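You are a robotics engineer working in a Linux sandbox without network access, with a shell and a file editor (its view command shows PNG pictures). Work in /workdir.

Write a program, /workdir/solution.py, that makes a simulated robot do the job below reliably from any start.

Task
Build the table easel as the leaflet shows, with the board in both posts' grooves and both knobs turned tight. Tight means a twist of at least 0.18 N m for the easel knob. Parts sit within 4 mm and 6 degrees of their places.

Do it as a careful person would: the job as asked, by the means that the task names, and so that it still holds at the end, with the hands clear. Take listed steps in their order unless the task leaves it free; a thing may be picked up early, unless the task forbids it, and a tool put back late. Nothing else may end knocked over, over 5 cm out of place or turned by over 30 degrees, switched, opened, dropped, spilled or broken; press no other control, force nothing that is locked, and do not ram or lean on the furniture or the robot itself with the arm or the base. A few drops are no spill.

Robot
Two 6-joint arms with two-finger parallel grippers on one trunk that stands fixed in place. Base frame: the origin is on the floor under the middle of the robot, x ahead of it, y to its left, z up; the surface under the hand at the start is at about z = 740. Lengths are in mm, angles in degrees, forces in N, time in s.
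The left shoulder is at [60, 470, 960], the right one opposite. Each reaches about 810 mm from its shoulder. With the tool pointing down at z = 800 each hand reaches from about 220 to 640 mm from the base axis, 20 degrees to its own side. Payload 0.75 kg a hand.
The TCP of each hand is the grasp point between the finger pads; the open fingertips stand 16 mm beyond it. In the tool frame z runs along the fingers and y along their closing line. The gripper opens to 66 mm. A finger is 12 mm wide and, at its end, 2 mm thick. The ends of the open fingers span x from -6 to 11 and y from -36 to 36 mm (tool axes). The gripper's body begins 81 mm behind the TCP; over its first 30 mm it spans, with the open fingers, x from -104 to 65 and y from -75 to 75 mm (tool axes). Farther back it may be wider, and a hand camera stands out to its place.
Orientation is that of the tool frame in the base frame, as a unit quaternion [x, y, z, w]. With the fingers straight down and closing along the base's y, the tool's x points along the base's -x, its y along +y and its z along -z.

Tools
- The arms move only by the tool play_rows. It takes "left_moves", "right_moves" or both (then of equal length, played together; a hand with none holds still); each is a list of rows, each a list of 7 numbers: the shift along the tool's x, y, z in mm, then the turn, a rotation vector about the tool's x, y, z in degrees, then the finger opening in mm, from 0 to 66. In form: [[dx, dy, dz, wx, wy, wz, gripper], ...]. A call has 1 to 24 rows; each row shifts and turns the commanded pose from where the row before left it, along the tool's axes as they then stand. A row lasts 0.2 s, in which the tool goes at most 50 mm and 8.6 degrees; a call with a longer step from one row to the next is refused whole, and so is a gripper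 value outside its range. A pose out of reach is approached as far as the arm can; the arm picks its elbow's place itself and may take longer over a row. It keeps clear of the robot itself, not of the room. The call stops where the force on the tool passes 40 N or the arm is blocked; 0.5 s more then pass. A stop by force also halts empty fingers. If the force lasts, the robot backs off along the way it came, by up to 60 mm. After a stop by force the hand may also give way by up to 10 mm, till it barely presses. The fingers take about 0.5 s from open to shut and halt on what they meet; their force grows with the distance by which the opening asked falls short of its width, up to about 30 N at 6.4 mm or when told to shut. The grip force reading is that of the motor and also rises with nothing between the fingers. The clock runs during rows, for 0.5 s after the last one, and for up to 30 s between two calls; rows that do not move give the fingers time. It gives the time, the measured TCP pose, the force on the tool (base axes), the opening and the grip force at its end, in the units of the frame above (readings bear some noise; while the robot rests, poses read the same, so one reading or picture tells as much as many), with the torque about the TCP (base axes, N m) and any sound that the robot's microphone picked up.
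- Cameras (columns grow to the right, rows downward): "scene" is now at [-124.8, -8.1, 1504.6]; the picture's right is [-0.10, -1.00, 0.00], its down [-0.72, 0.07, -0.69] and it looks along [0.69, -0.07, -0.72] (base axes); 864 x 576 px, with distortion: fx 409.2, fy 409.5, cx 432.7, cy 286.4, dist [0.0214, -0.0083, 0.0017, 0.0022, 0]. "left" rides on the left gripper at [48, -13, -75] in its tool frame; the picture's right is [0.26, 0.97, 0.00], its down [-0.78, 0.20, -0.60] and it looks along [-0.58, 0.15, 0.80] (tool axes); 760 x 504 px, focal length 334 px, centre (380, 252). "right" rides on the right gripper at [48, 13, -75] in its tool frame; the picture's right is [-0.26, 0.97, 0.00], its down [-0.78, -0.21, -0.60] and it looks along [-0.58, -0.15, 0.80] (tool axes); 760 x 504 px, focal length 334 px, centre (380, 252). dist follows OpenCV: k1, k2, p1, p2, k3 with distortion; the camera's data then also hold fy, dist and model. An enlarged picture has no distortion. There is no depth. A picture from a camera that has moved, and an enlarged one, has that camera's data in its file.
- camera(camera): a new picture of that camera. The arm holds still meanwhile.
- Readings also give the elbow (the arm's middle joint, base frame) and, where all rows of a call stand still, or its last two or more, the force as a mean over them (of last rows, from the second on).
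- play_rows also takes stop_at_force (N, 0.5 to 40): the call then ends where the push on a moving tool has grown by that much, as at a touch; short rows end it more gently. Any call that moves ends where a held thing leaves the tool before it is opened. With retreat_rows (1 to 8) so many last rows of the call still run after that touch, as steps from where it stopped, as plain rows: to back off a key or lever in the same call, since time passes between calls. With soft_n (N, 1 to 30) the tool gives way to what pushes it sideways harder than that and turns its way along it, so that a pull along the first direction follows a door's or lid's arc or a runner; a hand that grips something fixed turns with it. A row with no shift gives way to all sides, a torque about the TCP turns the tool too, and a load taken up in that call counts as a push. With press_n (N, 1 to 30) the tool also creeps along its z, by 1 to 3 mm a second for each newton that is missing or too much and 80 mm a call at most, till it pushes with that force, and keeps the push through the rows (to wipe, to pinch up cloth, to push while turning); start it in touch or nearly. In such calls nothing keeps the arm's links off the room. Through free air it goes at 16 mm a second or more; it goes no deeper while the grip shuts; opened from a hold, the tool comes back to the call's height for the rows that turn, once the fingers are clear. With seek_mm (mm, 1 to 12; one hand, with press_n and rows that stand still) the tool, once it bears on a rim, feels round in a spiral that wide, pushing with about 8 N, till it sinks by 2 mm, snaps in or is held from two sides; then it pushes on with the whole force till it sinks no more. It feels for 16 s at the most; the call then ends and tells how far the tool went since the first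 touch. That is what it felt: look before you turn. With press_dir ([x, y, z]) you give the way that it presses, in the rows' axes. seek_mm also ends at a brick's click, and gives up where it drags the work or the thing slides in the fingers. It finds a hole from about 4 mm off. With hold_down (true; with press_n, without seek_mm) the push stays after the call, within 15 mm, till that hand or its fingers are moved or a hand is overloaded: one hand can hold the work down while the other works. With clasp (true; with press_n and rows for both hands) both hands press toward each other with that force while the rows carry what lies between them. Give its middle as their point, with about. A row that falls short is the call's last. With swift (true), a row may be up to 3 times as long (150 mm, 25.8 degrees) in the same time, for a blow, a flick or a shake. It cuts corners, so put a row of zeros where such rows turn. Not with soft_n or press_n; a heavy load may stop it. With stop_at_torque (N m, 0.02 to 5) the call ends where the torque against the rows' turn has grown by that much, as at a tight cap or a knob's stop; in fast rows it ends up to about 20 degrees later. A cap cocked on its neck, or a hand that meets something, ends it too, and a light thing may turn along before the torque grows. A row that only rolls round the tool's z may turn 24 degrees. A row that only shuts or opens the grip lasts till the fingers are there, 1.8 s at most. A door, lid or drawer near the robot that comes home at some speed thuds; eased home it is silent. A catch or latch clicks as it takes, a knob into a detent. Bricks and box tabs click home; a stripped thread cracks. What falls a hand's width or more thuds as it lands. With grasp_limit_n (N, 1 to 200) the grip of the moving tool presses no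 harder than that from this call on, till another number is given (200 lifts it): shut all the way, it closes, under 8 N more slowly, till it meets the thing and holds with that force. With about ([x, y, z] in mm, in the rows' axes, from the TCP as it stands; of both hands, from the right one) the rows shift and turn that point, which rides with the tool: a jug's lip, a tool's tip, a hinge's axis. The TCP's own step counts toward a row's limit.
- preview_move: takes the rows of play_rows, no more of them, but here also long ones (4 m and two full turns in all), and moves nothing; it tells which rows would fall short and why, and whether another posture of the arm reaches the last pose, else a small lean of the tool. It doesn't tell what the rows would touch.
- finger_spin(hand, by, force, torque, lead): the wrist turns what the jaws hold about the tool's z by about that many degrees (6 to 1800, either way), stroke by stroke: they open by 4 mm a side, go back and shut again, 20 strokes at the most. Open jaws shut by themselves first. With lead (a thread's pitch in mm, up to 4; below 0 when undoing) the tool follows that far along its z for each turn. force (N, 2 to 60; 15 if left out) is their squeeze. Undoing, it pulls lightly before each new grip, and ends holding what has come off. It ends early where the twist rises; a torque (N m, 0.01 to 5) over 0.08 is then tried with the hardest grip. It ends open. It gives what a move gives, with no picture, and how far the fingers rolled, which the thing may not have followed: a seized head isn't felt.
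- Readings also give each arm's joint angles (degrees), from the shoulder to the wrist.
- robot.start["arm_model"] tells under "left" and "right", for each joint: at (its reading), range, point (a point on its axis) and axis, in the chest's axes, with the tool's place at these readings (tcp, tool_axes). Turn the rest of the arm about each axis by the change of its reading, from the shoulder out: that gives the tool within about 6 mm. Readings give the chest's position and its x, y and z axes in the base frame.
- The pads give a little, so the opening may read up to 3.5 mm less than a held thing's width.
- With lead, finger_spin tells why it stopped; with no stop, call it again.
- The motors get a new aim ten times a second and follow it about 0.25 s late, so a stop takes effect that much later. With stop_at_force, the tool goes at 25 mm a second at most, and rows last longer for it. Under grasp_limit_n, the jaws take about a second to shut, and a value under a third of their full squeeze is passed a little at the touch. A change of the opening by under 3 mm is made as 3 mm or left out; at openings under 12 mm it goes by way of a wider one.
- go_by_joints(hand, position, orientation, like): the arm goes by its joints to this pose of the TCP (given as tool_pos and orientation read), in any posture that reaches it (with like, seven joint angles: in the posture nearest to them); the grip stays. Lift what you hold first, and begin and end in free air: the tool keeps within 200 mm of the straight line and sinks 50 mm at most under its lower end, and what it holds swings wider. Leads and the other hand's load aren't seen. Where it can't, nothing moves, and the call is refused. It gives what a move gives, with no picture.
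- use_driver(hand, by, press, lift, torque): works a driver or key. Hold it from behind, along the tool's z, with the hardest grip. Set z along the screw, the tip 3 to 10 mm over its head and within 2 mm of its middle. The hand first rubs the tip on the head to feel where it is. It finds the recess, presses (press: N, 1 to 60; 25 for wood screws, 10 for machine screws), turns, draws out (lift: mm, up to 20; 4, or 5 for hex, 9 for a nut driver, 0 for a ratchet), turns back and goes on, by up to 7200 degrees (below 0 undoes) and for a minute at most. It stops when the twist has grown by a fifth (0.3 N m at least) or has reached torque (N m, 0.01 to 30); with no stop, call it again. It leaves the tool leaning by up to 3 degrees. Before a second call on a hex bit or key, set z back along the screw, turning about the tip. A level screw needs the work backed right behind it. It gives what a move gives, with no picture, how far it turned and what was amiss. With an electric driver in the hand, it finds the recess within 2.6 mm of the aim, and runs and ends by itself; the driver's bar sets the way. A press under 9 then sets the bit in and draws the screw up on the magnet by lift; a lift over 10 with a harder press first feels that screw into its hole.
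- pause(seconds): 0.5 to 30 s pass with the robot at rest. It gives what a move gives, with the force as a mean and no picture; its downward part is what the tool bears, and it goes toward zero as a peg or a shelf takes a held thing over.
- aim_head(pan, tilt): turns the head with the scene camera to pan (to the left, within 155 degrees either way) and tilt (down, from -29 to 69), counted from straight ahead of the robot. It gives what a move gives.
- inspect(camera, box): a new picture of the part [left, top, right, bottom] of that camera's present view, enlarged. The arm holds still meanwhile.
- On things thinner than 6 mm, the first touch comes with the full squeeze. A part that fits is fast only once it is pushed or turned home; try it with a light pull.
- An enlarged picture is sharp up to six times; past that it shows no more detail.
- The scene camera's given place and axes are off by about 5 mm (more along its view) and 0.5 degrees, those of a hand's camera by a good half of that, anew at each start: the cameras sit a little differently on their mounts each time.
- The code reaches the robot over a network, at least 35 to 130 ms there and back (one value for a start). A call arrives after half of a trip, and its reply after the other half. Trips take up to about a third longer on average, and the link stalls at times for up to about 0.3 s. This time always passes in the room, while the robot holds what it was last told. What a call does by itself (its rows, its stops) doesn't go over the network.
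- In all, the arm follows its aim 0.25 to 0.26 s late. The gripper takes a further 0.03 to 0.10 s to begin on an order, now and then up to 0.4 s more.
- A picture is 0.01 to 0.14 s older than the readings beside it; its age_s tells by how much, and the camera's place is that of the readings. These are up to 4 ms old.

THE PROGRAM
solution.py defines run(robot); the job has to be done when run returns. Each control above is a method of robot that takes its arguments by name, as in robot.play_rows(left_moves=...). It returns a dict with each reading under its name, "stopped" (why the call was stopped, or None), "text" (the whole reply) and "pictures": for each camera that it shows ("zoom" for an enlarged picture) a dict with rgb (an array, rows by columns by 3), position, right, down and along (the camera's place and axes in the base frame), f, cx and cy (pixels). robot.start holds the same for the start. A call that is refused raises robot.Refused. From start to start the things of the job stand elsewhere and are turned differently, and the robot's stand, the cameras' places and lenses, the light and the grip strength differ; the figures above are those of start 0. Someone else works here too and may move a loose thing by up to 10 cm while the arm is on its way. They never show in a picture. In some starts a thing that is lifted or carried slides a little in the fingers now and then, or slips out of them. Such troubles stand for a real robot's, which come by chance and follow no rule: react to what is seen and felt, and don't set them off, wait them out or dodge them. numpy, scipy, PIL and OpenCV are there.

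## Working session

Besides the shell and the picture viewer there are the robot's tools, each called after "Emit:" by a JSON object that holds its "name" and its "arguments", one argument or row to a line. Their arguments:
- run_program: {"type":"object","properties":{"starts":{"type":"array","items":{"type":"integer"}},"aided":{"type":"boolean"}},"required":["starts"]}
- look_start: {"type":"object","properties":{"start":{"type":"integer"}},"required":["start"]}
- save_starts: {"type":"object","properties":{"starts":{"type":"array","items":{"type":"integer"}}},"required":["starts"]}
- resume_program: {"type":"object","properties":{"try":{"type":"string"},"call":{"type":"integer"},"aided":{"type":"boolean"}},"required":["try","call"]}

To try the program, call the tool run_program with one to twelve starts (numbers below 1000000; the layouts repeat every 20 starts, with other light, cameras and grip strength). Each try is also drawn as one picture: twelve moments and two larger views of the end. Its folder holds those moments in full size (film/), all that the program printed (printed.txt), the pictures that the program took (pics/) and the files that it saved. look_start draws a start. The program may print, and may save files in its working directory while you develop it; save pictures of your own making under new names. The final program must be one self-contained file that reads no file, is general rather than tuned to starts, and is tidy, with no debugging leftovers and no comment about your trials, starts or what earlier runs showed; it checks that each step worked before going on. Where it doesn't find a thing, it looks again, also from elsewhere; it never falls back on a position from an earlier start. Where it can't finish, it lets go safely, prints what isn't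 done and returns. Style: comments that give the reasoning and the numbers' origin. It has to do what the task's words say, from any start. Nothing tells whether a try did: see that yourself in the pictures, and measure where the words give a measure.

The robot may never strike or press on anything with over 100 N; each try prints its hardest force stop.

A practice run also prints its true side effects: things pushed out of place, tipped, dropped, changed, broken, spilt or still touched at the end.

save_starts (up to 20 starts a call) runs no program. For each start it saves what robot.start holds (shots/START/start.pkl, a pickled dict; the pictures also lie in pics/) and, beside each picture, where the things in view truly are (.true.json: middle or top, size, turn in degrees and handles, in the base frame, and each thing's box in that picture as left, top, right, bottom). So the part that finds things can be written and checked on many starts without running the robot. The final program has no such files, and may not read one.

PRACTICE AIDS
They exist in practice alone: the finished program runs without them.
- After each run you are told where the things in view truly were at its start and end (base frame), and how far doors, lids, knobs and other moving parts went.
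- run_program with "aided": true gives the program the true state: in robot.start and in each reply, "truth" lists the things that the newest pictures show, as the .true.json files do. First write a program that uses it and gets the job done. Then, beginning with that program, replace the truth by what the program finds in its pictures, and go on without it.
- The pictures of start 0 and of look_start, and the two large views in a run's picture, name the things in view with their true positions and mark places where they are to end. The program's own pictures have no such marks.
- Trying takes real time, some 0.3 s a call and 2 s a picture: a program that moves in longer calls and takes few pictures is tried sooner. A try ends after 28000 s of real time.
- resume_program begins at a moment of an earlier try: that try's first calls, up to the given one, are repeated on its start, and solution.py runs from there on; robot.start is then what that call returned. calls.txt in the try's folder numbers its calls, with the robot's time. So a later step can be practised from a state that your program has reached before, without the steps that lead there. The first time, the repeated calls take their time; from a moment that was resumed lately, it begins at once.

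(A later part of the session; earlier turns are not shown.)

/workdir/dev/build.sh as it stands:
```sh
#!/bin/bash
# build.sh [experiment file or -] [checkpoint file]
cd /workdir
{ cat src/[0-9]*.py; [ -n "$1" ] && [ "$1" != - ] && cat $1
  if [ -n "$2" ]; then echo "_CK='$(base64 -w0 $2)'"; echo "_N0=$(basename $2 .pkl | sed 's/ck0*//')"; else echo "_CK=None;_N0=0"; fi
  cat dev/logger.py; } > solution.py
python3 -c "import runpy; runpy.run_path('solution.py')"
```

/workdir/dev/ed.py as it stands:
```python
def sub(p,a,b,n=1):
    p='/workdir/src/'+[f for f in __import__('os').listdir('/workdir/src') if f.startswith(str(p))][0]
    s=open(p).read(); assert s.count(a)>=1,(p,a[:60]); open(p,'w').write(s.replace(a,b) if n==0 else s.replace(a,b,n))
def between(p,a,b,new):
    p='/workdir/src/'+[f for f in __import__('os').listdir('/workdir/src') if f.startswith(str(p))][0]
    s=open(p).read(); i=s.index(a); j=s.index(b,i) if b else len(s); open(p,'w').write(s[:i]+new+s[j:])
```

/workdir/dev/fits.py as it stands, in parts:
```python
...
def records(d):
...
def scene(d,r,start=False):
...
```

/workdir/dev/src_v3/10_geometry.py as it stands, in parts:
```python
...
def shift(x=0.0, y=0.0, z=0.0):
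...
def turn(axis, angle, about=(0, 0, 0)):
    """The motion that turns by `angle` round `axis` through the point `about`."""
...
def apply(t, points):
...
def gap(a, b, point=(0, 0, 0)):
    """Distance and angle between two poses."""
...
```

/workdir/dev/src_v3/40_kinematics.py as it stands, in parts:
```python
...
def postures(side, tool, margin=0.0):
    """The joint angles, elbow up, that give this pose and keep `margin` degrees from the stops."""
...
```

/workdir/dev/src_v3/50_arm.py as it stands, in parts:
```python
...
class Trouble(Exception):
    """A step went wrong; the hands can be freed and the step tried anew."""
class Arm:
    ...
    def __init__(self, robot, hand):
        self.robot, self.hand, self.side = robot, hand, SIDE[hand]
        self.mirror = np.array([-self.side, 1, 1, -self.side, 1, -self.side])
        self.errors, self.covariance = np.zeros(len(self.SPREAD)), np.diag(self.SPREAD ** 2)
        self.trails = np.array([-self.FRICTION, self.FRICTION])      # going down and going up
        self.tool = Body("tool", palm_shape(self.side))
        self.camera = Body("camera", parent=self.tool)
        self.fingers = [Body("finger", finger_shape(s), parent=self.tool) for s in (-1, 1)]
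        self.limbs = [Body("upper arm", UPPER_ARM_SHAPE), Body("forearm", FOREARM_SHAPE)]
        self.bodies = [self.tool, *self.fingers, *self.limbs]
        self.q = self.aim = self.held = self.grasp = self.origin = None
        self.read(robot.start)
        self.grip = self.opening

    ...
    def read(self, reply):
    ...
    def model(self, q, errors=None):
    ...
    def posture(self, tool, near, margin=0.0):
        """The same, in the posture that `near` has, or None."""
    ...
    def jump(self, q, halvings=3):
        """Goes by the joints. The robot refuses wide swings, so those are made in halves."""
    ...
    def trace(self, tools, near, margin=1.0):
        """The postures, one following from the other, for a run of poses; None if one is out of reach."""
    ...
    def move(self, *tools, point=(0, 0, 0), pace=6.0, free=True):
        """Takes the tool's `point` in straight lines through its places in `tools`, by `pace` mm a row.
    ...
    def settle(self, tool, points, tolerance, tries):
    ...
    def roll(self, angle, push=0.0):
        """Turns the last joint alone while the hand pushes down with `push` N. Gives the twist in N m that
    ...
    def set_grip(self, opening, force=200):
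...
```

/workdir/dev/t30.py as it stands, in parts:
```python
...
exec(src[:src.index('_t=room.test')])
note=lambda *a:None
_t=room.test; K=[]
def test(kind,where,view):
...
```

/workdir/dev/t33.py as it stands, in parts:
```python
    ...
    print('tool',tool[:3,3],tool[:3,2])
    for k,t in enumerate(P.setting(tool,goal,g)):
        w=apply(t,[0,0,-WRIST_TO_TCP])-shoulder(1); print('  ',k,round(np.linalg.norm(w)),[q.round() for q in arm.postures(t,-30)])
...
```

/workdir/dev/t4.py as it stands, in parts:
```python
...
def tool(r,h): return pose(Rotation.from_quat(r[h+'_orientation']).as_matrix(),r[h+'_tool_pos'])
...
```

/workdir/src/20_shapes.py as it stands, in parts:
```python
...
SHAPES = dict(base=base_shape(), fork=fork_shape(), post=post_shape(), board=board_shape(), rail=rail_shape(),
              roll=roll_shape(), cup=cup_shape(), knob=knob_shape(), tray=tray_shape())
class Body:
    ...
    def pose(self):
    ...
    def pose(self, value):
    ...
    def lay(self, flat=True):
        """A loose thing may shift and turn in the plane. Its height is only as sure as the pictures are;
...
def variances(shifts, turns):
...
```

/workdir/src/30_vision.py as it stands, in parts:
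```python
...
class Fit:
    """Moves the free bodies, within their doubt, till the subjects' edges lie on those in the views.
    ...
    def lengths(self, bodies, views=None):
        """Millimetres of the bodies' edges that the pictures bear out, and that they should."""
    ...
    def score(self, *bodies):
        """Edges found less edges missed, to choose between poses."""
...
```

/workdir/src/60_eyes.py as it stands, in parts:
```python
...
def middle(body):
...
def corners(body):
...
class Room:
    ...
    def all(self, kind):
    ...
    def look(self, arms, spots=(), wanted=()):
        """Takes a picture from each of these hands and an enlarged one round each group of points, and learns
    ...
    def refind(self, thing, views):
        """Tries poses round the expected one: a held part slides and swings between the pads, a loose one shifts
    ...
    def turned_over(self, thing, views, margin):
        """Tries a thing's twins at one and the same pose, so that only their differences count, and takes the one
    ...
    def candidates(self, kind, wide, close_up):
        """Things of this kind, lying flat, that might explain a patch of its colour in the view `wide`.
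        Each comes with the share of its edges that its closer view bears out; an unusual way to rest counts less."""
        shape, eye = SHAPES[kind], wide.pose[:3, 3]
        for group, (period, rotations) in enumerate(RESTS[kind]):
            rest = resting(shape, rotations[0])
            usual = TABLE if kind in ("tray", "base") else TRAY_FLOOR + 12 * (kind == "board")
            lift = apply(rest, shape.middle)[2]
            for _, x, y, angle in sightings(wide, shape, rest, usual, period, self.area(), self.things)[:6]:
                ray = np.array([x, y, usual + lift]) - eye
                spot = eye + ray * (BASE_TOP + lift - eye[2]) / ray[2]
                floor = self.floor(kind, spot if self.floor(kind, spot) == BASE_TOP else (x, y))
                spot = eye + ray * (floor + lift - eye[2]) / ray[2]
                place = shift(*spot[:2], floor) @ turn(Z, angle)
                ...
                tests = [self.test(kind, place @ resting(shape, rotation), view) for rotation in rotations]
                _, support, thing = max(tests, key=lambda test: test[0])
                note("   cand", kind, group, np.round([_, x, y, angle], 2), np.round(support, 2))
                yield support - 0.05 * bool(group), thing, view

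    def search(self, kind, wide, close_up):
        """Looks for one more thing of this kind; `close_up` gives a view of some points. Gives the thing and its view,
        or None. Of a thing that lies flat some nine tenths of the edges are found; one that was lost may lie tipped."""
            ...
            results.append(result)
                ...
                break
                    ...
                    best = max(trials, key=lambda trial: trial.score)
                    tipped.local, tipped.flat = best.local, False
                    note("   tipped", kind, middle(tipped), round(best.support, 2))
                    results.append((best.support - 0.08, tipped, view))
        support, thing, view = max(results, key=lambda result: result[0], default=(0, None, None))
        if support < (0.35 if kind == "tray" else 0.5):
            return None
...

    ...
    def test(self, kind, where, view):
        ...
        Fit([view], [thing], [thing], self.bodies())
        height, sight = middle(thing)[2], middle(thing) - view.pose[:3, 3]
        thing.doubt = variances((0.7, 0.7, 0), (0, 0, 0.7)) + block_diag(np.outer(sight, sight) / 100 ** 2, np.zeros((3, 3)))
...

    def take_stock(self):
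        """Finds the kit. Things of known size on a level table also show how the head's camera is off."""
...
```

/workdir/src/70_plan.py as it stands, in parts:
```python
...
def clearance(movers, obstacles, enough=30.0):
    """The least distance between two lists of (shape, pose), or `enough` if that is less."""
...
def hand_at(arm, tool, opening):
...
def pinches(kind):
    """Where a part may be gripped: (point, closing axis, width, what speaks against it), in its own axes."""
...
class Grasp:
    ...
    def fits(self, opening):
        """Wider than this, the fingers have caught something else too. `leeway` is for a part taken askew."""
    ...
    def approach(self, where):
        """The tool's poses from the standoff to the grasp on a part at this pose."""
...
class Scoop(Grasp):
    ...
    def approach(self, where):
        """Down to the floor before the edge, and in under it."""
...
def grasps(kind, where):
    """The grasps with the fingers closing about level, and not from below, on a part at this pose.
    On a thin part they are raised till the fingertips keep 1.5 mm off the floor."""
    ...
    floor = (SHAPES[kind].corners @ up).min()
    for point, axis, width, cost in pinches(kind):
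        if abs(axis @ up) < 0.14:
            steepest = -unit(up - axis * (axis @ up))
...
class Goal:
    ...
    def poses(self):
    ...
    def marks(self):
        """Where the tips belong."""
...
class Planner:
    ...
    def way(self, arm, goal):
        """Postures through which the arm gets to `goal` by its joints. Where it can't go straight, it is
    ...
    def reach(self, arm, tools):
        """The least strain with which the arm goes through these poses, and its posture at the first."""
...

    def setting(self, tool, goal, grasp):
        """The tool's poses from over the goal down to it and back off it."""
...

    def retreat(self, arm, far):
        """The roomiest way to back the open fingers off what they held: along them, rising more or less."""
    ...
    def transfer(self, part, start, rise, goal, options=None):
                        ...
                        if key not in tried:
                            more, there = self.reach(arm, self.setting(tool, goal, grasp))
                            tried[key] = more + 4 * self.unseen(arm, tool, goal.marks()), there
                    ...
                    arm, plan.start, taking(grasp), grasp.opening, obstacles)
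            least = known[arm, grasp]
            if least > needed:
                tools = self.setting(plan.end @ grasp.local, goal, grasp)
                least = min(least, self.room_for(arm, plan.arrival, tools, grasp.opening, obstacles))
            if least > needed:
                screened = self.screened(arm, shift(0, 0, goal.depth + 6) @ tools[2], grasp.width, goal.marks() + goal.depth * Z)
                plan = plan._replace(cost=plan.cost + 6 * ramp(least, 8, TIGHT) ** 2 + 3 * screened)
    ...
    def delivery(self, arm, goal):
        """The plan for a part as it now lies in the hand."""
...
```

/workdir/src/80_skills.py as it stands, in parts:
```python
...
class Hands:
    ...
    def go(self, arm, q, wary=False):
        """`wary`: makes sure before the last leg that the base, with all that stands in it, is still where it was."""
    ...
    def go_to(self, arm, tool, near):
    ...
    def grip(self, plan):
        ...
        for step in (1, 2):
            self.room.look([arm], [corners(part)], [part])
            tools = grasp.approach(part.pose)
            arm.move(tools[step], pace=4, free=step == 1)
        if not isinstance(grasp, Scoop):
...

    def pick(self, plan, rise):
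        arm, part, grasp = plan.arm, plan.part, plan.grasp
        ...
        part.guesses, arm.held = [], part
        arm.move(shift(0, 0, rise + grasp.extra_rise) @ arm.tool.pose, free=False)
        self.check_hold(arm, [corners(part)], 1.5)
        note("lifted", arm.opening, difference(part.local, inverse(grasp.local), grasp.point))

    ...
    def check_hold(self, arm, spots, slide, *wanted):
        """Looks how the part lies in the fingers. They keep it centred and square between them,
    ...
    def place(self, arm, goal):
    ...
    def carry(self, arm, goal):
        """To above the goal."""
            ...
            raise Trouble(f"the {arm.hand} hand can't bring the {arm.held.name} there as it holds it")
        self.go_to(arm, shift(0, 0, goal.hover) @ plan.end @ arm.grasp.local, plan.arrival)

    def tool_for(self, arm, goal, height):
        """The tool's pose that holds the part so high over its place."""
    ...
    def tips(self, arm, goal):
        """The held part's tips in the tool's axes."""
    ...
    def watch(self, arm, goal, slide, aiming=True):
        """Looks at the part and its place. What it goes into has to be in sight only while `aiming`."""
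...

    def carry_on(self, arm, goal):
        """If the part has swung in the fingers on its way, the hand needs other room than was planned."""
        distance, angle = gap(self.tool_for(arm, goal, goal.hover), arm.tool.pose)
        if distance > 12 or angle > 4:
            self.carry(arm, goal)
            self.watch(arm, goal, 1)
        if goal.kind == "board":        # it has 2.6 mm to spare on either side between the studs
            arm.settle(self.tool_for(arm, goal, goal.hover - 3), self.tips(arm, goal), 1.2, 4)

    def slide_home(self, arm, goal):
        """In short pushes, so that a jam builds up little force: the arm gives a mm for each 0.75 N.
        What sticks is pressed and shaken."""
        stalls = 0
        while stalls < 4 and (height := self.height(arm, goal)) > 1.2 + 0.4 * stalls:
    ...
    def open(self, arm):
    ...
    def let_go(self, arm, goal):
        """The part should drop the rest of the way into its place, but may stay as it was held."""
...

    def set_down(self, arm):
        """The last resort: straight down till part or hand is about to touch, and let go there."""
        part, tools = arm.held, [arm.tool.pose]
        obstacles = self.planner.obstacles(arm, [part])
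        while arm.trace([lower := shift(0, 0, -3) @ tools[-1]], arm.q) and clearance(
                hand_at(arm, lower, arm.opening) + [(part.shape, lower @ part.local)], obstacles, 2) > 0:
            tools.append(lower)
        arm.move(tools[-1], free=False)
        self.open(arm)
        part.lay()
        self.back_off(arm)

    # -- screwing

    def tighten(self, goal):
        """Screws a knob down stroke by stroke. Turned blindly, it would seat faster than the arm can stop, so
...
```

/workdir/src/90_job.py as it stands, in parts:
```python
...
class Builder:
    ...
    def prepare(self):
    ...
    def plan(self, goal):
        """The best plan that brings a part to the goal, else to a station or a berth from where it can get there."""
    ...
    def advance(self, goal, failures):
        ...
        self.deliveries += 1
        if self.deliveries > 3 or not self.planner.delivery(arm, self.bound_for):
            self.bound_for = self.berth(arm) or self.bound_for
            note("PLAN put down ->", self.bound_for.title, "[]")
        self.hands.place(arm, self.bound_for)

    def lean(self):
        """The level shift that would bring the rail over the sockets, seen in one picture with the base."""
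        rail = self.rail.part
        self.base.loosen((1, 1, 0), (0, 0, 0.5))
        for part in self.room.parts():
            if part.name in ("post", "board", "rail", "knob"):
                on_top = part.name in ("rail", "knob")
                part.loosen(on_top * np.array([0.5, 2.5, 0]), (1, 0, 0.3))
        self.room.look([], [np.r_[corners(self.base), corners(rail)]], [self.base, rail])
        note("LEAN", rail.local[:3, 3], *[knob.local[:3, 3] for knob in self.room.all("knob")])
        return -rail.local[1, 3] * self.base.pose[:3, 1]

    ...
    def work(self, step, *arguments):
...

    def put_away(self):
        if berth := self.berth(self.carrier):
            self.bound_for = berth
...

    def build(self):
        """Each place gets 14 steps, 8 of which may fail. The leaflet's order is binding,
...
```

```bash
cd /workdir; cat > /tmp/e3.py <<'E'
exec(open('/workdir/dev/ed.py').read())
between(70,'    def setting(self','    def retreat','''    def over(self, arm, goal, tool):
        """The tool's pose that holds a part over its place. A board that has swung in the fingers
        may put that out of reach; it then leans toward the robot about its lower edge."""
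        above = shift(0, 0, goal.hover) @ tool
        if goal.kind != "board" or not goal.depth or not arm.held:
            return above
        edge = goal.parent.pose[:3, 0], goal.marks().mean(0) + goal.hover * Z
        leaning = {lean: turn(edge[0], lean, edge[1]) @ above for lean in (0, 5, 10)}
        return leaning[min(leaning, key=lambda lean: lean + min(map(strain, arm.postures(leaning[lean], 4)), default=np.inf))]

    def setting(self, arm, goal, grasp, tool):
        """The tool's poses from over the goal down to it and back off it."""
        heights = (goal.depth + 6, goal.depth / 2) if goal.kind == "board" else (goal.depth / 2,)
        return [self.over(arm, goal, tool), *[shift(0, 0, height) @ tool for height in heights], tool,
                tool @ shift(0, 0, -grasp.standoff / 2), tool @ shift(0, 0, -grasp.standoff)]

''')
sub(70,'self.reach(arm, self.setting(tool, goal, grasp))','self.reach(arm, self.setting(arm, goal, grasp, tool))')
sub(70,'''            least = known[arm, grasp]
''','''            least, tool = known[arm, grasp], plan.end @ grasp.local
''')
sub(70,'tools = self.setting(plan.end @ grasp.local, goal, grasp)','tools = self.setting(arm, goal, grasp, tool)')
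sub(70,'shift(0, 0, goal.depth + 6) @ tools[2], grasp.width','shift(0, 0, goal.depth + 6) @ tool, grasp.width')
sub(70,'''    for point, axis, width, cost in pinches(kind):
        if abs(axis @ up) < 0.14:''','''    level = max(0.14, min(abs(axis @ up) for _, axis, _, _ in pinches(kind)) + 0.02)
    for point, axis, width, cost in pinches(kind):
        if abs(axis @ up) < level:''')
sub(70,'"""The grasps with the fingers closing about level, and not from below,','"""The grasps with the fingers closing as level as can be, and not from below,')
sub(80,'''        self.go_to(arm, shift(0, 0, goal.hover) @ plan.end @ arm.grasp.local, plan.arrival)''','''        self.go_to(arm, self.planner.over(arm, goal, plan.end @ arm.grasp.local), plan.arrival)''')
between(80,'    def carry_on','    def slide_home','''    def carry_on(self, arm, goal):
        """If the part has swung in the fingers on its way, the hand needs other room than was planned."""
        def above():
            return self.planner.over(arm, goal, self.tool_for(arm, goal, 0))

        distance, angle = gap(above(), arm.tool.pose)
        if distance > 12 or angle > 4:
            self.carry(arm, goal)
            self.watch(arm, goal, 1)
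        if goal.kind == "board":        # it has 2.6 mm to spare on either side between the studs
            arm.settle(shift(0, 0, -3) @ above(), self.tips(arm, goal), 1.2, 4)

''')
sub(80,'''            self.room.look([arm], [corners(part)], [part])
            tools = grasp.approach(part.pose)
''','''            self.verify(arm, part, step == 1)
            tools = grasp.approach(part.pose)
''')
sub(80,'''    def pick(self, plan, rise):''','''    def verify(self, arm, part, twins=True):
        """Looks at a part from close by. A plan no longer holds if it has left its bounds or is the wrong way round."""
        views = self.room.look([arm], [corners(part)], [part])
        if twins and self.room.turned_over(part, views, 20) or not part.bounds:
            raise Trouble(f"the {part.name} lies otherwise than was thought")

    def pick(self, plan, rise):''')
sub(80,'''        self.check_hold(arm, [corners(part)], 1.5)
''','''        arm.lifted = arm.q
        self.check_hold(arm, [corners(part)], 1.5)
''')
sub(80,'''        self.room.look([arm], [corners(part)], [part])
        part.guesses = []
        note("END"''','''        self.verify(arm, part)
        part.guesses = []
        note("END"''')
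between(80,'    def set_down','    # -- screwing','''    def set_down(self, arm):
        """Straight down till part or hand is about to touch, or the part is as low as it lay, and let go there."""
        part, tools = arm.held, [arm.tool.pose]
        obstacles = self.planner.obstacles(arm, [part])
        lowest = apply(arm.origin.poses()[0], part.shape.corners)[:, 2].min()
        for drop in np.arange(2, corners(part)[:, 2].min() - lowest, 2):
            lower = shift(0, 0, -drop) @ tools[0]
            movers = hand_at(arm, lower, arm.grasp.opening) + [(part.shape, lower @ part.local)]
            if not arm.trace([lower], arm.q) or clearance(movers, obstacles, 2) < 0:
                break
            tools.append(lower)
        arm.move(tools[-1], free=False)
        self.let_go(arm, arm.origin)

''')
sub(50,'self.q = self.aim = self.held = self.grasp = self.origin = None','''self.q = self.aim = None
        self.held = self.grasp = self.origin = self.lifted = None     # a part, how and from where it was taken''')
between(90,'''        if self.deliveries > 3 or''','    def lean','''        if self.deliveries > 3 or not self.planner.delivery(arm, self.bound_for):
            return self.put_away()
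        self.hands.place(arm, self.bound_for)

    def put_away(self):
        """If no berth can be reached, the hand goes back as it came and puts the part down as it now holds it."""
        arm = self.carrier
        berth = self.berth(arm)
        self.bound_for = berth or arm.origin
        note("PLAN put down ->", berth and berth.title, "[]")
        if berth:
            return self.hands.place(arm, berth)
        self.hands.go(arm, arm.lifted)
        self.hands.set_down(arm)

''')
between(90,'''    def put_away(self):
        if berth :=''','    def build','')
E
python3 /tmp/e3.py; sed -i 's/P.setting(tool,goal,g)/P.setting(arm,goal,g,tool)/g' dev/t33.py; python3 dev/t33.py | head -9; python3 dev/t30.py 022_start60 2>&1 | tail -22; sed -i 's/^note=lambda \*a:None/note=lambda *a: print(*a) if "twins" in a[0] else None/' dev/t30.py; for s in 60 62 63 64 65 68 69 70 71 73 77 78; do echo $s; python3 dev/t30.py 022_start$s 2>&1 | grep -E "twins|Error|differs"| grep -v "twins fork"; done
```

```text
tool in board [-2.13 -0.44 83.69] [ 0.35  0.01 -0.94]
tool [333.24 -15.06 931.94] [ 0.01 -0.35 -0.94]
   0 591 [array([ -58.,   31.,   36.,  -10.,   92., -150.]), array([-58.,  31.,  36., 170., -93.,  30.])]
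   1 591 [array([ -55.,   34.,   35.,  -15.,   92., -149.]), array([-55.,  34.,  35., 165., -94.,  31.])]
   2 549 [array([ -55.,   29.,   60.,  -16.,   72., -145.]), array([-55.,  29.,  60., 164., -74.,  35.])]
   3 520 [array([ -55.,   31.,   72.,  -17.,   59., -142.]), array([-55.,  31.,  72., 163., -60.,  38.])]
   4 520 [array([ -55.,   29.,   72.,  -17.,   61., -142.]), array([-55.,  29.,  72., 163., -63.,  38.])]
   5 521 [array([ -54.,   27.,   72.,  -17.,   63., -142.]), array([-54.,  27.,  72., 163., -65.,  38.])]
3.2359541454015317 [ -58.4    30.9    35.79  -10.17   91.73 -149.67]
   -> [647.63   0.89] [ 448.1 -371.4  755. ] stud [-1. -0.  0.] groove [ 0. -0.  1.]
   -> [626.13   0.96] [ 448.41 -371.46  755.  ] stud [ 1.  0. -0.] groove [0. 0. 1.]
   -> [-684.6     0.22] [ 448.39 -382.37  755.  ] stud [-1.  0.  0.] groove [0. 1. 0.]
   -> [332.23   0.93] [ 448.42 -371.48  755.  ] stud [ 1.  0. -0.] groove [ 0. -1.  0.]
   -> [242.28   0.82] [ 448.44 -371.48  755.  ] stud [-1. -0.  0.] groove [-0. -0. -1.]
   -> [333.65   0.93] [ 448.42 -371.48  755.  ] stud [ 1.  0. -0.] groove [-0. -0. -1.]
   -> [241.39   0.82] [ 448.44 -371.48  755.  ] stud [-1. -0.  0.] groove [ 0. -1.  0.]
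   -> [-675.07    0.22] [ 448.61 -380.49  755.  ] stud [ 1.  0. -0.] groove [-0.  1.  0.]
   -> [519.16   0.89] [ 448.25 -317.57  755.  ] stud [-1. -0.  0.] groove [0. 0. 1.]
   -> [597.23   0.94] [ 448.21 -317.57  755.  ] stud [ 1.  0. -0.] groove [0. 0. 1.]
   -> [-612.65    0.25] [ 448.   -325.28  755.  ] stud [-1.  0.  0.] groove [ 0.  1. -0.]
   -> [318.38   0.92] [ 448.22 -317.58  755.  ] stud [ 1.  0. -0.] groove [ 0. -1.  0.]
   -> [-360.68    0.26] [ 448.12 -322.72  755.  ] stud [-1.  0.  0.] groove [-0.  0. -1.]
   -> [311.65   0.91] [ 448.22 -317.58  755.  ] stud [ 1.  0. -0.] groove [-0. -0. -1.]
   -> [-354.      0.27] [ 448.12 -322.7   755.  ] stud [-1.  0.  0.] groove [-0. -1. -0.]
   -> [-700.87    0.19] [ 448.14 -324.8   755.  ] stud [ 1. -0. -0.] groove [0. 1. 0.]
60
   twins base [(1351, 1478), (627, 1188)] False
   twins post [(664, 803), (81, 570), (368, 509), (372, 511), (454, 531), (186, 600), (752, 829), (458, 532)] True
   twins post [(723, 811), (445, 523), (440, 521), (267, 626), (362, 500), (361, 502), (649, 790), (178, 602)] False
62
   twins base [(1182, 1409), (342, 1074)] False
box differs {'camera': 'scene', 'box': [476, 234, 635, 340]} {'camera': 'scene', 'box': [475, 234, 635, 340]}
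   twins post [(793, 828), (501, 539), (499, 539), (139, 564), (404, 510), (403, 512), (689, 795), (31, 532)] False
box differs {'camera': 'scene', 'box': [503, 228, 655, 329]} {'camera': 'scene', 'box': [503, 228, 656, 330]}
   twins post [(754, 817), (467, 529), (465, 529), (51, 534), (368, 500), (363, 500), (655, 787), (-60, 501)] False
63
   twins base [(-690, 638), (-1085, 482)] False
   twins post [(467, 685), (184, 404), (181, 404), (-218, 409), (85, 375), (84, 377), (361, 651), (-319, 380)] False
   twins post [(560, 691), (285, 415), (282, 415), (232, 524), (184, 385), (183, 387), (458, 659), (142, 500)] False
64
   twins base [(1134, 1380), (302, 1055)] False
   twins post [(758, 810), (474, 525), (467, 524), (384, 658), (367, 493), (366, 495), (649, 775), (284, 630)] False
   twins post [(788, 827), (496, 538), (494, 538), (87, 544), (392, 507), (396, 510), (677, 792), (-19, 514)] False
65
   twins base [(-219, 862), (-811, 621)] False
box differs {'camera': 'scene', 'box': [474, 232, 625, 332]} {'camera': 'scene', 'box': [474, 231, 625, 332]}
   twins post [(684, 783), (397, 496), (390, 495), (72, 536), (290, 464), (289, 466), (574, 748), (-30, 507)] False
box differs {'camera': 'scene', 'box': [499, 232, 650, 333]} {'camera': 'scene', 'box': [499, 232, 651, 333]}
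   twins post [(685, 789), (403, 502), (396, 500), (-9, 509), (309, 475), (308, 477), (592, 761), (-98, 485)] False
68
   twins base [(801, 1198), (-87, 831)] False
   twins post [(528, 711), (252, 432), (245, 431), (-95, 459), (148, 402), (148, 404), (426, 679), (-209, 426)] False
   twins post [(452, 503), (311, 363), (305, 361), (286, 435), (210, 333), (214, 337), (348, 471), (181, 405)] False
69
   twins base [(-633, 651), (-934, 529)] False
   twins post [(577, 727), (301, 450), (294, 449), (195, 573), (217, 428), (216, 430), (489, 702), (136, 562)] False
   twins post [(570, 729), (290, 449), (283, 447), (-106, 456), (206, 425), (209, 429), (480, 702), (-192, 433)] False
70
   twins base [(-1278, 374), (-1477, 308)] False
   twins post [(637, 742), (361, 468), (358, 468), (269, 593), (292, 452), (291, 454), (562, 722), (187, 573)] False
   twins post [(639, 747), (360, 471), (358, 471), (-46, 471), (288, 454), (284, 454), (560, 726), (-117, 455)] False
71
   twins base [(-1341, 398), (-1728, 242)] False
   twins post [(755, 812), (465, 524), (462, 524), (233, 601), (375, 498), (370, 498), (659, 782), (145, 577)] False
   twins post [(745, 813), (455, 523), (452, 523), (90, 548), (363, 497), (358, 497), (650, 784), (-4, 523)] False
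73
   twins base [(828, 1206), (87, 918)] False
   twins post [(804, 831), (518, 544), (511, 543), (310, 631), (413, 513), (412, 515), (697, 797), (204, 600)] False
box differs {'camera': 'scene', 'box': [488, 237, 632, 333]} {'camera': 'scene', 'box': [489, 237, 633, 333]}
   twins post [(794, 832), (500, 541), (498, 541), (101, 552), (402, 512), (401, 514), (689, 799), (-12, 519)] False
77
   twins base [(908, 1293), (281, 1044)] False
   twins post [(467, 511), (333, 372), (327, 371), (127, 372), (235, 344), (234, 345), (373, 482), (33, 347)] False
   twins post [(377, 596), (99, 316), (92, 314), (-23, 369), (-7, 284), (-4, 287), (272, 563), (-110, 346)] False
78
   twins base [(-543, 628), (-950, 464)] False
box differs {'camera': 'scene', 'box': [447, 214, 593, 312]} {'camera': 'scene', 'box': [446, 214, 593, 312]}
   twins post [(398, 647), (121, 373), (118, 373), (-132, 433), (46, 356), (45, 357), (317, 626), (-225, 410)] False
box differs {'camera': 'scene', 'box': [471, 213, 616, 309]} {'camera': 'scene', 'box': [471, 213, 616, 310]}
   twins post [(657, 755), (379, 479), (377, 479), (-29, 479), (308, 462), (307, 464), (581, 735), (-95, 465)] False
```

```bash
cd /workdir; cat > /tmp/e4.py <<'E'
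exec(open('/workdir/dev/ed.py').read())
sub(60,'''                _, support, thing = max(tests, key=lambda test: test[0])
''','''                _, support, thing = max(tests, key=lambda test: test[0])
                self.turned_over(thing, [view], 0)
                ray = middle(thing) - view.pose[:3, 3]
                thing.pose = shift(*ray * (floor + lift - middle(thing)[2]) / ray[2]) @ thing.pose      # back on its floor
                thing.lay()
''')
between(60,'''        height, sight = middle(thing)[2], middle(thing) - view''','    def take_stock','''        sight = middle(thing) - view.pose[:3, 3]
        thing.doubt = variances((0.7, 0.7, 0), (0, 0, 0.7)) + block_diag(np.outer(sight, sight) / 100 ** 2, np.zeros((3, 3)))
        fit = Fit([view], [thing], [thing], self.bodies())
        found, expected = fit.lengths([thing])
        return fit.score(thing), found / max(expected, thing.shape.radius * 3), thing

''')
sub(60,'''                    tipped.local, tipped.flat = best.local, False
''','''                    tipped.local = best.local
                    self.turned_over(tipped, [view], 0)
                    tipped.lay(flat=False)
''')
between(60,'''        if support < (0.35 if kind''','    def add','''        return (thing, view) if support > (0.35 if kind == "tray" else 0.5) else None

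''')
between(80,'''        arm.move(shift(0, 0, rise + grasp.extra_rise)''','''        self.check_hold(arm, [corners(part)], 1.5)''','''        above = shift(0, 0, rise + grasp.extra_rise) @ arm.tool.pose
        arm.lifted = arm.posture(above, arm.q)
        arm.move(above, free=False)
''')
E
python3 /tmp/e4.py; for s in 60 63 70 71 78; do echo $s; python3 dev/t30.py 022_start$s 2>&1 | grep -E "twins|Error"; done
cat > dev/t35.py <<'E'
"""offline: the dropped roll of 022_start78"""
exec(open('/workdir/dev/fits.py').read().split("if __name__")[0])
import time
note=print; d='022_start78'
class RR(Room):
    def __init__(s,oth): s.things=[b for b in oth if b.name in SHAPES]; s.rest=[b for b in oth if b.name not in SHAPES]; s.arms=[]; s.lost=[]
    def bodies(s): return s.things+s.rest
r=[r for r in records(d) if r['n']<=185][-1]; V,subj,free,oth=scene(d,r,True); room=RR(oth); roll=room.all('roll')[0]; start=roll.local
for views in (V,V[1:]):
    roll.local=start; roll.lay(); t=time.time(); room.refind(roll,views); print(middle(roll),roll.pose[:3,2],time.time()-t)
E
python3 dev/t35.py; python3 dev/tr.py 022_start78 roll | tail -3
```

```text
60
   twins base [(1350, 1477), (629, 1189)] False
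   twins post [(624, 675), (330, 379), (328, 377), (40, 439), (242, 358), (241, 360), (537, 653), (-49, 419)] False
   twins post [(598, 659), (316, 370), (314, 368), (142, 475), (229, 349), (228, 351), (521, 641), (41, 450)] False
   twins fork [(277, 304), (18, 201)] False
   twins fork [(268, 299), (-10, 190)] False
63
   twins base [(1326, 1444), (628, 1167)] False
   twins post [(550, 686), (278, 413), (272, 411), (224, 520), (173, 381), (177, 384), (444, 653), (126, 493)] False
   twins post [(478, 690), (199, 411), (193, 409), (-206, 414), (99, 381), (98, 382), (375, 657), (-301, 387)] False
   twins fork [(274, 302), (3, 194)] False
   twins fork [(236, 285), (-62, 167)] False
70
   twins base [(485, 1079), (-232, 806)] False
   twins post [(755, 789), (483, 517), (477, 516), (452, 666), (382, 488), (386, 492), (652, 758), (350, 638)] False
   twins post [(757, 794), (479, 518), (476, 518), (84, 523), (381, 491), (380, 492), (653, 763), (-16, 496)] False
   twins fork [(257, 288), (-14, 184)] False
   twins fork [(178, 254), (-65, 163)] False
71
   twins base [(976, 1324), (230, 1026)] False
   twins post [(785, 824), (494, 535), (491, 535), (295, 625), (394, 506), (393, 507), (678, 790), (196, 597)] False
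   twins post [(787, 829), (497, 540), (494, 540), (136, 567), (395, 510), (390, 510), (682, 797), (35, 539)] False
   twins fork [(298, 312), (10, 198)] False
   twins fork [(301, 311), (2, 194)] False
78
   twins base [(1116, 1292), (263, 949)] False
   twins post [(462, 673), (189, 400), (183, 398), (-88, 451), (90, 373), (93, 377), (361, 644), (-189, 424)] False
   twins post [(740, 788), (465, 513), (458, 511), (68, 517), (363, 484), (362, 486), (636, 757), (-36, 489)] False
   twins fork [(285, 299), (-21, 182)] False
   twins fork [(270, 295), (-9, 188)] False
   refind roll True [-10.     5.59  11.98   3.69  -4.48   4.85] free 0.93
[ 520.57 -310.99  778.88] [0.81 0.58 0.1 ] 3.157762050628662
   refind roll True [-8.69  5.01 10.36  9.35 -1.14  5.53] free 0.94
[ 521.88 -311.57  777.26] [0.8  0.59 0.11] 1.9892632961273193
0 0 roll [ 525 -394  767    1    0]
166 0 roll [ 524 -394  793    0    0]
176 0 roll [ 510 -316  779   36   37]
```

```bash
cd /workdir; cat > dev/x_drop.py <<'E'

def experiment(B):
    rng=np.random.default_rng(int(abs(B.room.arms[0].q[0])*1000)); pending=[]
    carry=Hands.carry
    def dropping(self,arm,goal):
        if pending and arm.held.name!='board':
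            pending.clear(); plan=self.planner.delivery(arm,goal)
            path=[arm.q]+self.planner.way(arm,plan.arrival); d=rng.uniform(40,150); p0=arm.tool.pose[:3,3]
            for a,b in zip(path,path[1:]):
                s=next((s for s in np.linspace(0,1,60) if np.linalg.norm(arm.model(a+(b-a)*s)[:3,3]-p0)>d),None)
                arm.jump(b if s is None else a+(b-a)*s)
                if s is not None: break
            note('DROP',arm.held.name,middle(arm.held),round(d))
            arm.set_grip(arm.grasp.width+6)
            raise Trouble('dropped on purpose')
        return carry(self,arm,goal)
    Hands.carry=dropping
    Hands.tighten=lambda self,goal: setattr(goal,'tight',True)
    B.prepare(); res=[]
    for goal in B.goals:
        if any(not g.done for g in goal.under): res.append(goal.title+' skipped'); continue
        pending[:]=[1]; steps=fails=0
        while not goal.done and steps<9 and fails<4:
            steps+=1; B.planner.whim=2.0*fails; fails+=not B.work(B.advance,goal,fails)
        pending.clear()
        if B.carrier: B.work(B.put_away)
        res.append('%s %s %d'%(goal.title,'ok' if goal.done else 'FAILED',fails))
    print('; '.join(res))
E
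dev/build.sh dev/x_drop.py
```

```text
(no output)
```

Emit:
{"name": "run_program", "arguments": {
  "starts": [92,94,95,99,81,86],
  "aided": true
}}

```text
start 92: the program ran to its end; ended at 1584 s after 1029 calls; force stops 0; side effects: none; picture: runs/023_start92/film.png
truly, at the start (base frame, mm): easel base middle [473.0, 50.0, 755.0], turned -87.0 degrees; roll fork middle [421.0, 351.0, 750.0], turned -82.0 degrees; grooved post middle [521.0, -156.0, 755.0], turned -55.0 degrees; water cup middle [408.0, 483.0, 771.0], turned -86.0 degrees; roll fork middle [425.0, 283.0, 750.0], turned -89.0 degrees; grooved post middle [521.0, -210.0, 755.0], turned -55.0 degrees; water cup middle [413.0, 411.0, 771.0], turned -86.0 degrees; easel board middle [569.0, 393.0, 758.0], turned -86.0 degrees; easel rail middle [520.0, -268.0, 750.0], turned 0.0 degrees; paper roll middle [515.0, -346.0, 767.0], turned 0.0 degrees; easel knob middle [368.0, -190.0, 754.0], turned 90.0 degrees; easel knob middle [353.0, -294.0, 754.0], turned 52.0 degrees; easel tray middle [509.0, 389.0, 748.0], turned -86.0 degrees; easel tray middle [490.0, -260.0, 752.0], turned -90.0 degrees
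truly, at the end (base frame, mm): easel base middle [407.0, 15.0, 755.0], turned -90.0 degrees; grooved post middle [407.0, -85.0, 849.0], turned 90.0 degrees; water cup middle [353.0, 98.0, 775.0], turned 122.0 degrees; grooved post middle [406.0, 115.0, 849.0], turned -90.0 degrees; water cup middle [354.0, -67.0, 775.0], turned 137.0 degrees; easel board middle [407.0, 16.0, 848.0], turned 90.0 degrees; easel rail middle [407.0, 16.0, 934.0], turned -89.0 degrees; easel knob middle [356.0, -146.0, 754.0], turned -94.0 degrees; easel knob middle [406.0, 115.0, 956.0], turned 90.0 degrees; easel tray middle [512.0, 393.0, 748.0], turned -86.0 degrees
right fork ok 2; left fork ok 1; paper roll ok 1; left post ok 1; right post ok 1; board ok 1; rail ok 1; left knob ok 1; right knob FAILED 4; right cup ok 1; left cup ok 1
calls 1019 wall 2323 s

start 94: the program ran to its end; ended at 482 s after 286 calls; force stops 0; side effects: none; picture: runs/023_start94/film.png
truly, at the start (base frame, mm): easel base middle [465.0, -54.0, 755.0], turned -81.0 degrees; roll fork middle [347.0, 254.0, 750.0], turned -91.0 degrees; grooved post middle [468.0, -253.0, 755.0], turned -50.0 degrees; water cup middle [355.0, 387.0, 771.0], turned -95.0 degrees; roll fork middle [341.0, 187.0, 750.0], turned -98.0 degrees; grooved post middle [469.0, -307.0, 755.0], turned -50.0 degrees; water cup middle [349.0, 315.0, 771.0], turned -95.0 degrees; easel board middle [501.0, 273.0, 758.0], turned -95.0 degrees; easel rail middle [469.0, -365.0, 750.0], turned 1.0 degrees; paper roll middle [465.0, -443.0, 767.0], turned 1.0 degrees; easel knob middle [316.0, -290.0, 754.0], turned 91.0 degrees; easel knob middle [317.0, -370.0, 754.0], turned 91.0 degrees; easel tray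 middle [441.0, 279.0, 748.0], turned -95.0 degrees
truly, at the end (base frame, mm): easel base middle [344.0, -13.0, 755.0], turned -91.0 degrees; roll fork middle [364.0, 224.0, 750.0], turned -104.0 degrees; grooved post middle [543.0, -198.0, 751.0], turned -86.0 degrees; water cup middle [290.0, -94.0, 775.0], turned -4.0 degrees; roll fork middle [341.0, 186.0, 750.0], turned -99.0 degrees; grooved post middle [345.0, 87.0, 849.0], turned -91.0 degrees; water cup middle [337.0, 345.0, 766.0], turned 68.0 degrees; easel board middle [501.0, 273.0, 758.0], turned -95.0 degrees; easel rail middle [469.0, -365.0, 750.0], turned 1.0 degrees; paper roll middle [465.0, -443.0, 767.0], turned 1.0 degrees; easel knob middle [316.0, -290.0, 754.0], turned 91.0 degrees; easel knob middle [317.0, -370.0, 754.0], turned 91.0 degrees; easel tray middle [439.0, -358.0, 752.0], turned -89.0 degrees; easel tray middle [441.0, 279.0, 748.0], turned -95.0 degrees
right fork FAILED 4; left fork FAILED 4; paper roll skipped; left post ok 1; right post FAILED 4; board skipped; rail skipped; left knob skipped; right knob skipped; right cup ok 1; left cup FAILED 4
calls 284 wall 730 s

start 95: the program ran to its end; ended at 1519 s after 958 calls; force stops 0; side effects: none; picture: runs/023_start95/film.png
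truly, at the start (base frame, mm): easel base middle [413.0, -6.0, 755.0], turned -83.0 degrees; roll fork middle [340.0, 295.0, 750.0], turned -90.0 degrees; grooved post middle [471.0, -206.0, 755.0], turned -57.0 degrees; water cup middle [345.0, 427.0, 771.0], turned -94.0 degrees; roll fork middle [336.0, 227.0, 750.0], turned -97.0 degrees; grooved post middle [471.0, -260.0, 755.0], turned -57.0 degrees; water cup middle [340.0, 355.0, 771.0], turned -94.0 degrees; easel board middle [493.0, 318.0, 758.0], turned -94.0 degrees; easel rail middle [470.0, -318.0, 750.0], turned 0.0 degrees; paper roll middle [465.0, -396.0, 767.0], turned 0.0 degrees; easel knob middle [318.0, -240.0, 754.0], turned 90.0 degrees; easel knob middle [302.0, -373.0, 754.0], turned 117.0 degrees; easel tray middle [433.0, 321.0, 748.0], turned -94.0 degrees; easel tray middle [440.0, -310.0, 752.0], turned -90.0 degrees
truly, at the end (base frame, mm): easel base middle [337.0, -6.0, 755.0], turned -91.0 degrees; grooved post middle [336.0, -106.0, 849.0], turned 89.0 degrees; water cup middle [353.0, 217.0, 771.0], turned -162.0 degrees; grooved post middle [338.0, 94.0, 849.0], turned -91.0 degrees; water cup middle [283.0, -88.0, 775.0], turned 111.0 degrees; easel board middle [337.0, -7.0, 848.0], turned 89.0 degrees; easel rail middle [455.0, -261.0, 755.0], turned -58.0 degrees; easel knob middle [307.0, -250.0, 754.0], turned 91.0 degrees; easel knob middle [338.0, 94.0, 956.0], turned 35.0 degrees; easel tray middle [427.0, 316.0, 748.0], turned -93.0 degrees; easel tray middle [440.0, -310.0, 752.0], turned -90.0 degrees
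right fork ok 3; left fork ok 1; paper roll ok 1; left post ok 2; right post ok 1; board ok 0; rail ok 1; left knob ok 2; right knob skipped; right cup ok 1; left cup FAILED 4
calls 947 wall 2215 s

start 99: the program ran to its end; ended at 1176 s after 754 calls; force stops 0; side effects: none; picture: runs/023_start99/film.png
truly, at the start (base frame, mm): easel base middle [438.0, 47.0, 755.0], turned -96.0 degrees; roll fork middle [357.0, 343.0, 750.0], turned -89.0 degrees; grooved post middle [476.0, -153.0, 755.0], turned -58.0 degrees; water cup middle [360.0, 476.0, 771.0], turned -93.0 degrees; roll fork middle [354.0, 275.0, 750.0], turned -96.0 degrees; grooved post middle [475.0, -207.0, 755.0], turned -58.0 degrees; water cup middle [357.0, 404.0, 771.0], turned -93.0 degrees; easel board middle [510.0, 368.0, 758.0], turned -93.0 degrees; easel rail middle [474.0, -265.0, 750.0], turned -1.0 degrees; paper roll middle [468.0, -343.0, 767.0], turned -1.0 degrees; easel knob middle [323.0, -186.0, 754.0], turned 89.0 degrees; easel knob middle [310.0, -324.0, 754.0], turned -152.0 degrees; easel tray middle [450.0, 371.0, 748.0], turned -93.0 degrees; easel tray middle [444.0, -257.0, 752.0], turned -91.0 degrees
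truly, at the end (base frame, mm): easel base middle [356.0, 24.0, 755.0], turned -89.0 degrees; roll fork middle [443.0, 170.0, 746.0], turned -144.0 degrees; grooved post middle [357.0, -77.0, 849.0], turned 91.0 degrees; water cup middle [588.0, 381.0, 766.0], turned 177.0 degrees; grooved post middle [356.0, 124.0, 849.0], turned -90.0 degrees; water cup middle [304.0, -59.0, 775.0], turned 88.0 degrees; easel board middle [357.0, 24.0, 848.0], turned 91.0 degrees; easel rail middle [357.0, 24.0, 934.0], turned 91.0 degrees; paper roll middle [477.0, -351.0, 767.0], turned 1.0 degrees; easel knob middle [309.0, -150.0, 754.0], turned 130.0 degrees; easel knob middle [356.0, 124.0, 956.0], turned 150.0 degrees; easel tray middle [446.0, 372.0, 748.0], turned -93.0 degrees; easel tray middle [448.0, -265.0, 752.0], turned -89.0 degrees
right fork ok 1; left fork FAILED 4; paper roll skipped; left post ok 1; right post ok 2; board ok 0; rail ok 1; left knob ok 1; right knob FAILED 4; right cup ok 1; left cup FAILED 4
calls 745 wall 1728 s

start 81: the program ran to its end; ended at 696 s after 394 calls; force stops 0; side effects: none; picture: runs/023_start81/film.png
truly, at the start (base frame, mm): easel base middle [453.0, -17.0, 755.0], turned 5.0 degrees; roll fork middle [362.0, 266.0, 750.0], turned -77.0 degrees; grooved post middle [471.0, -206.0, 755.0], turned -59.0 degrees; water cup middle [338.0, 397.0, 771.0], turned -81.0 degrees; roll fork middle [372.0, 199.0, 750.0], turned -84.0 degrees; grooved post middle [471.0, -260.0, 755.0], turned -59.0 degrees; water cup middle [349.0, 325.0, 771.0], turned -81.0 degrees; easel board middle [506.0, 321.0, 758.0], turned -81.0 degrees; easel rail middle [470.0, -318.0, 750.0], turned 0.0 degrees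; paper roll middle [465.0, -396.0, 767.0], turned 0.0 degrees; easel knob middle [318.0, -240.0, 754.0], turned 90.0 degrees; easel knob middle [303.0, -400.0, 754.0], turned 38.0 degrees; easel tray middle [447.0, 312.0, 748.0], turned -81.0 degrees; easel tray middle [440.0, -310.0, 752.0], turned -90.0 degrees
truly, at the end (base frame, mm): easel base middle [339.0, -3.0, 755.0], turned -89.0 degrees; roll fork middle [374.0, 181.0, 759.0], turned -81.0 degrees; grooved post middle [573.0, -202.0, 762.0], turned -148.0 degrees; water cup middle [285.0, 78.0, 775.0], turned -93.0 degrees; roll fork middle [370.0, 203.0, 750.0], turned -83.0 degrees; grooved post middle [338.0, 97.0, 849.0], turned -89.0 degrees; water cup middle [286.0, -86.0, 775.0], turned 122.0 degrees; easel board middle [507.0, 321.0, 758.0], turned -82.0 degrees; easel rail middle [470.0, -318.0, 750.0], turned 0.0 degrees; paper roll middle [465.0, -396.0, 767.0], turned 0.0 degrees; easel knob middle [318.0, -240.0, 754.0], turned 90.0 degrees; easel knob middle [303.0, -400.0, 754.0], turned 38.0 degrees; easel tray middle [447.0, 312.0, 748.0], turned -81.0 degrees; easel tray middle [440.0, -310.0, 752.0], turned -90.0 degrees
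right fork FAILED 4; left fork FAILED 4; paper roll skipped; left post ok 1; right post FAILED 4; board skipped; rail skipped; left knob skipped; right knob skipped; right cup ok 1; left cup ok 1
calls 392 wall 994 s

start 86: the program ran to its end; ended at 1671 s after 1062 calls; force stops 0; side effects: none; picture: runs/023_start86/film.png
truly, at the start (base frame, mm): easel base middle [456.0, 53.0, 755.0], turned -1.0 degrees; roll fork middle [374.0, 328.0, 750.0], turned -89.0 degrees; grooved post middle [460.0, -146.0, 755.0], turned -48.0 degrees; water cup middle [376.0, 461.0, 771.0], turned -93.0 degrees; roll fork middle [371.0, 260.0, 750.0], turned -96.0 degrees; grooved post middle [463.0, -200.0, 755.0], turned -48.0 degrees; water cup middle [373.0, 389.0, 771.0], turned -93.0 degrees; easel board middle [527.0, 354.0, 758.0], turned -93.0 degrees; easel rail middle [465.0, -258.0, 750.0], turned 3.0 degrees; paper roll middle [465.0, -336.0, 767.0], turned 3.0 degrees; easel knob middle [309.0, -188.0, 754.0], turned 93.0 degrees; easel knob middle [314.0, -268.0, 754.0], turned 93.0 degrees; easel tray middle [467.0, 357.0, 748.0], turned -93.0 degrees; easel tray middle [435.0, -251.0, 752.0], turned -87.0 degrees; leaflet middle [749.0, -31.0, 873.0], turned -94.0 degrees
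truly, at the end (base frame, mm): easel base middle [344.0, 40.0, 755.0], turned -90.0 degrees; grooved post middle [345.0, -60.0, 849.0], turned 90.0 degrees; water cup middle [291.0, -43.0, 775.0], turned 103.0 degrees; grooved post middle [343.0, 140.0, 849.0], turned -90.0 degrees; water cup middle [290.0, 121.0, 775.0], turned 40.0 degrees; easel board middle [344.0, 41.0, 848.0], turned 90.0 degrees; easel rail middle [344.0, 40.0, 934.0], turned -90.0 degrees; easel knob middle [345.0, -60.0, 956.0], turned 151.0 degrees; easel knob middle [343.0, 140.0, 956.0], turned -29.0 degrees; easel tray middle [463.0, 356.0, 748.0], turned -93.0 degrees
right fork ok 1; left fork ok 1; paper roll ok 1; left post ok 1; right post ok 1; board ok 0; rail ok 1; left knob ok 1; right knob ok 1; right cup ok 1; left cup ok 1
calls 1052 wall 2772 s
```

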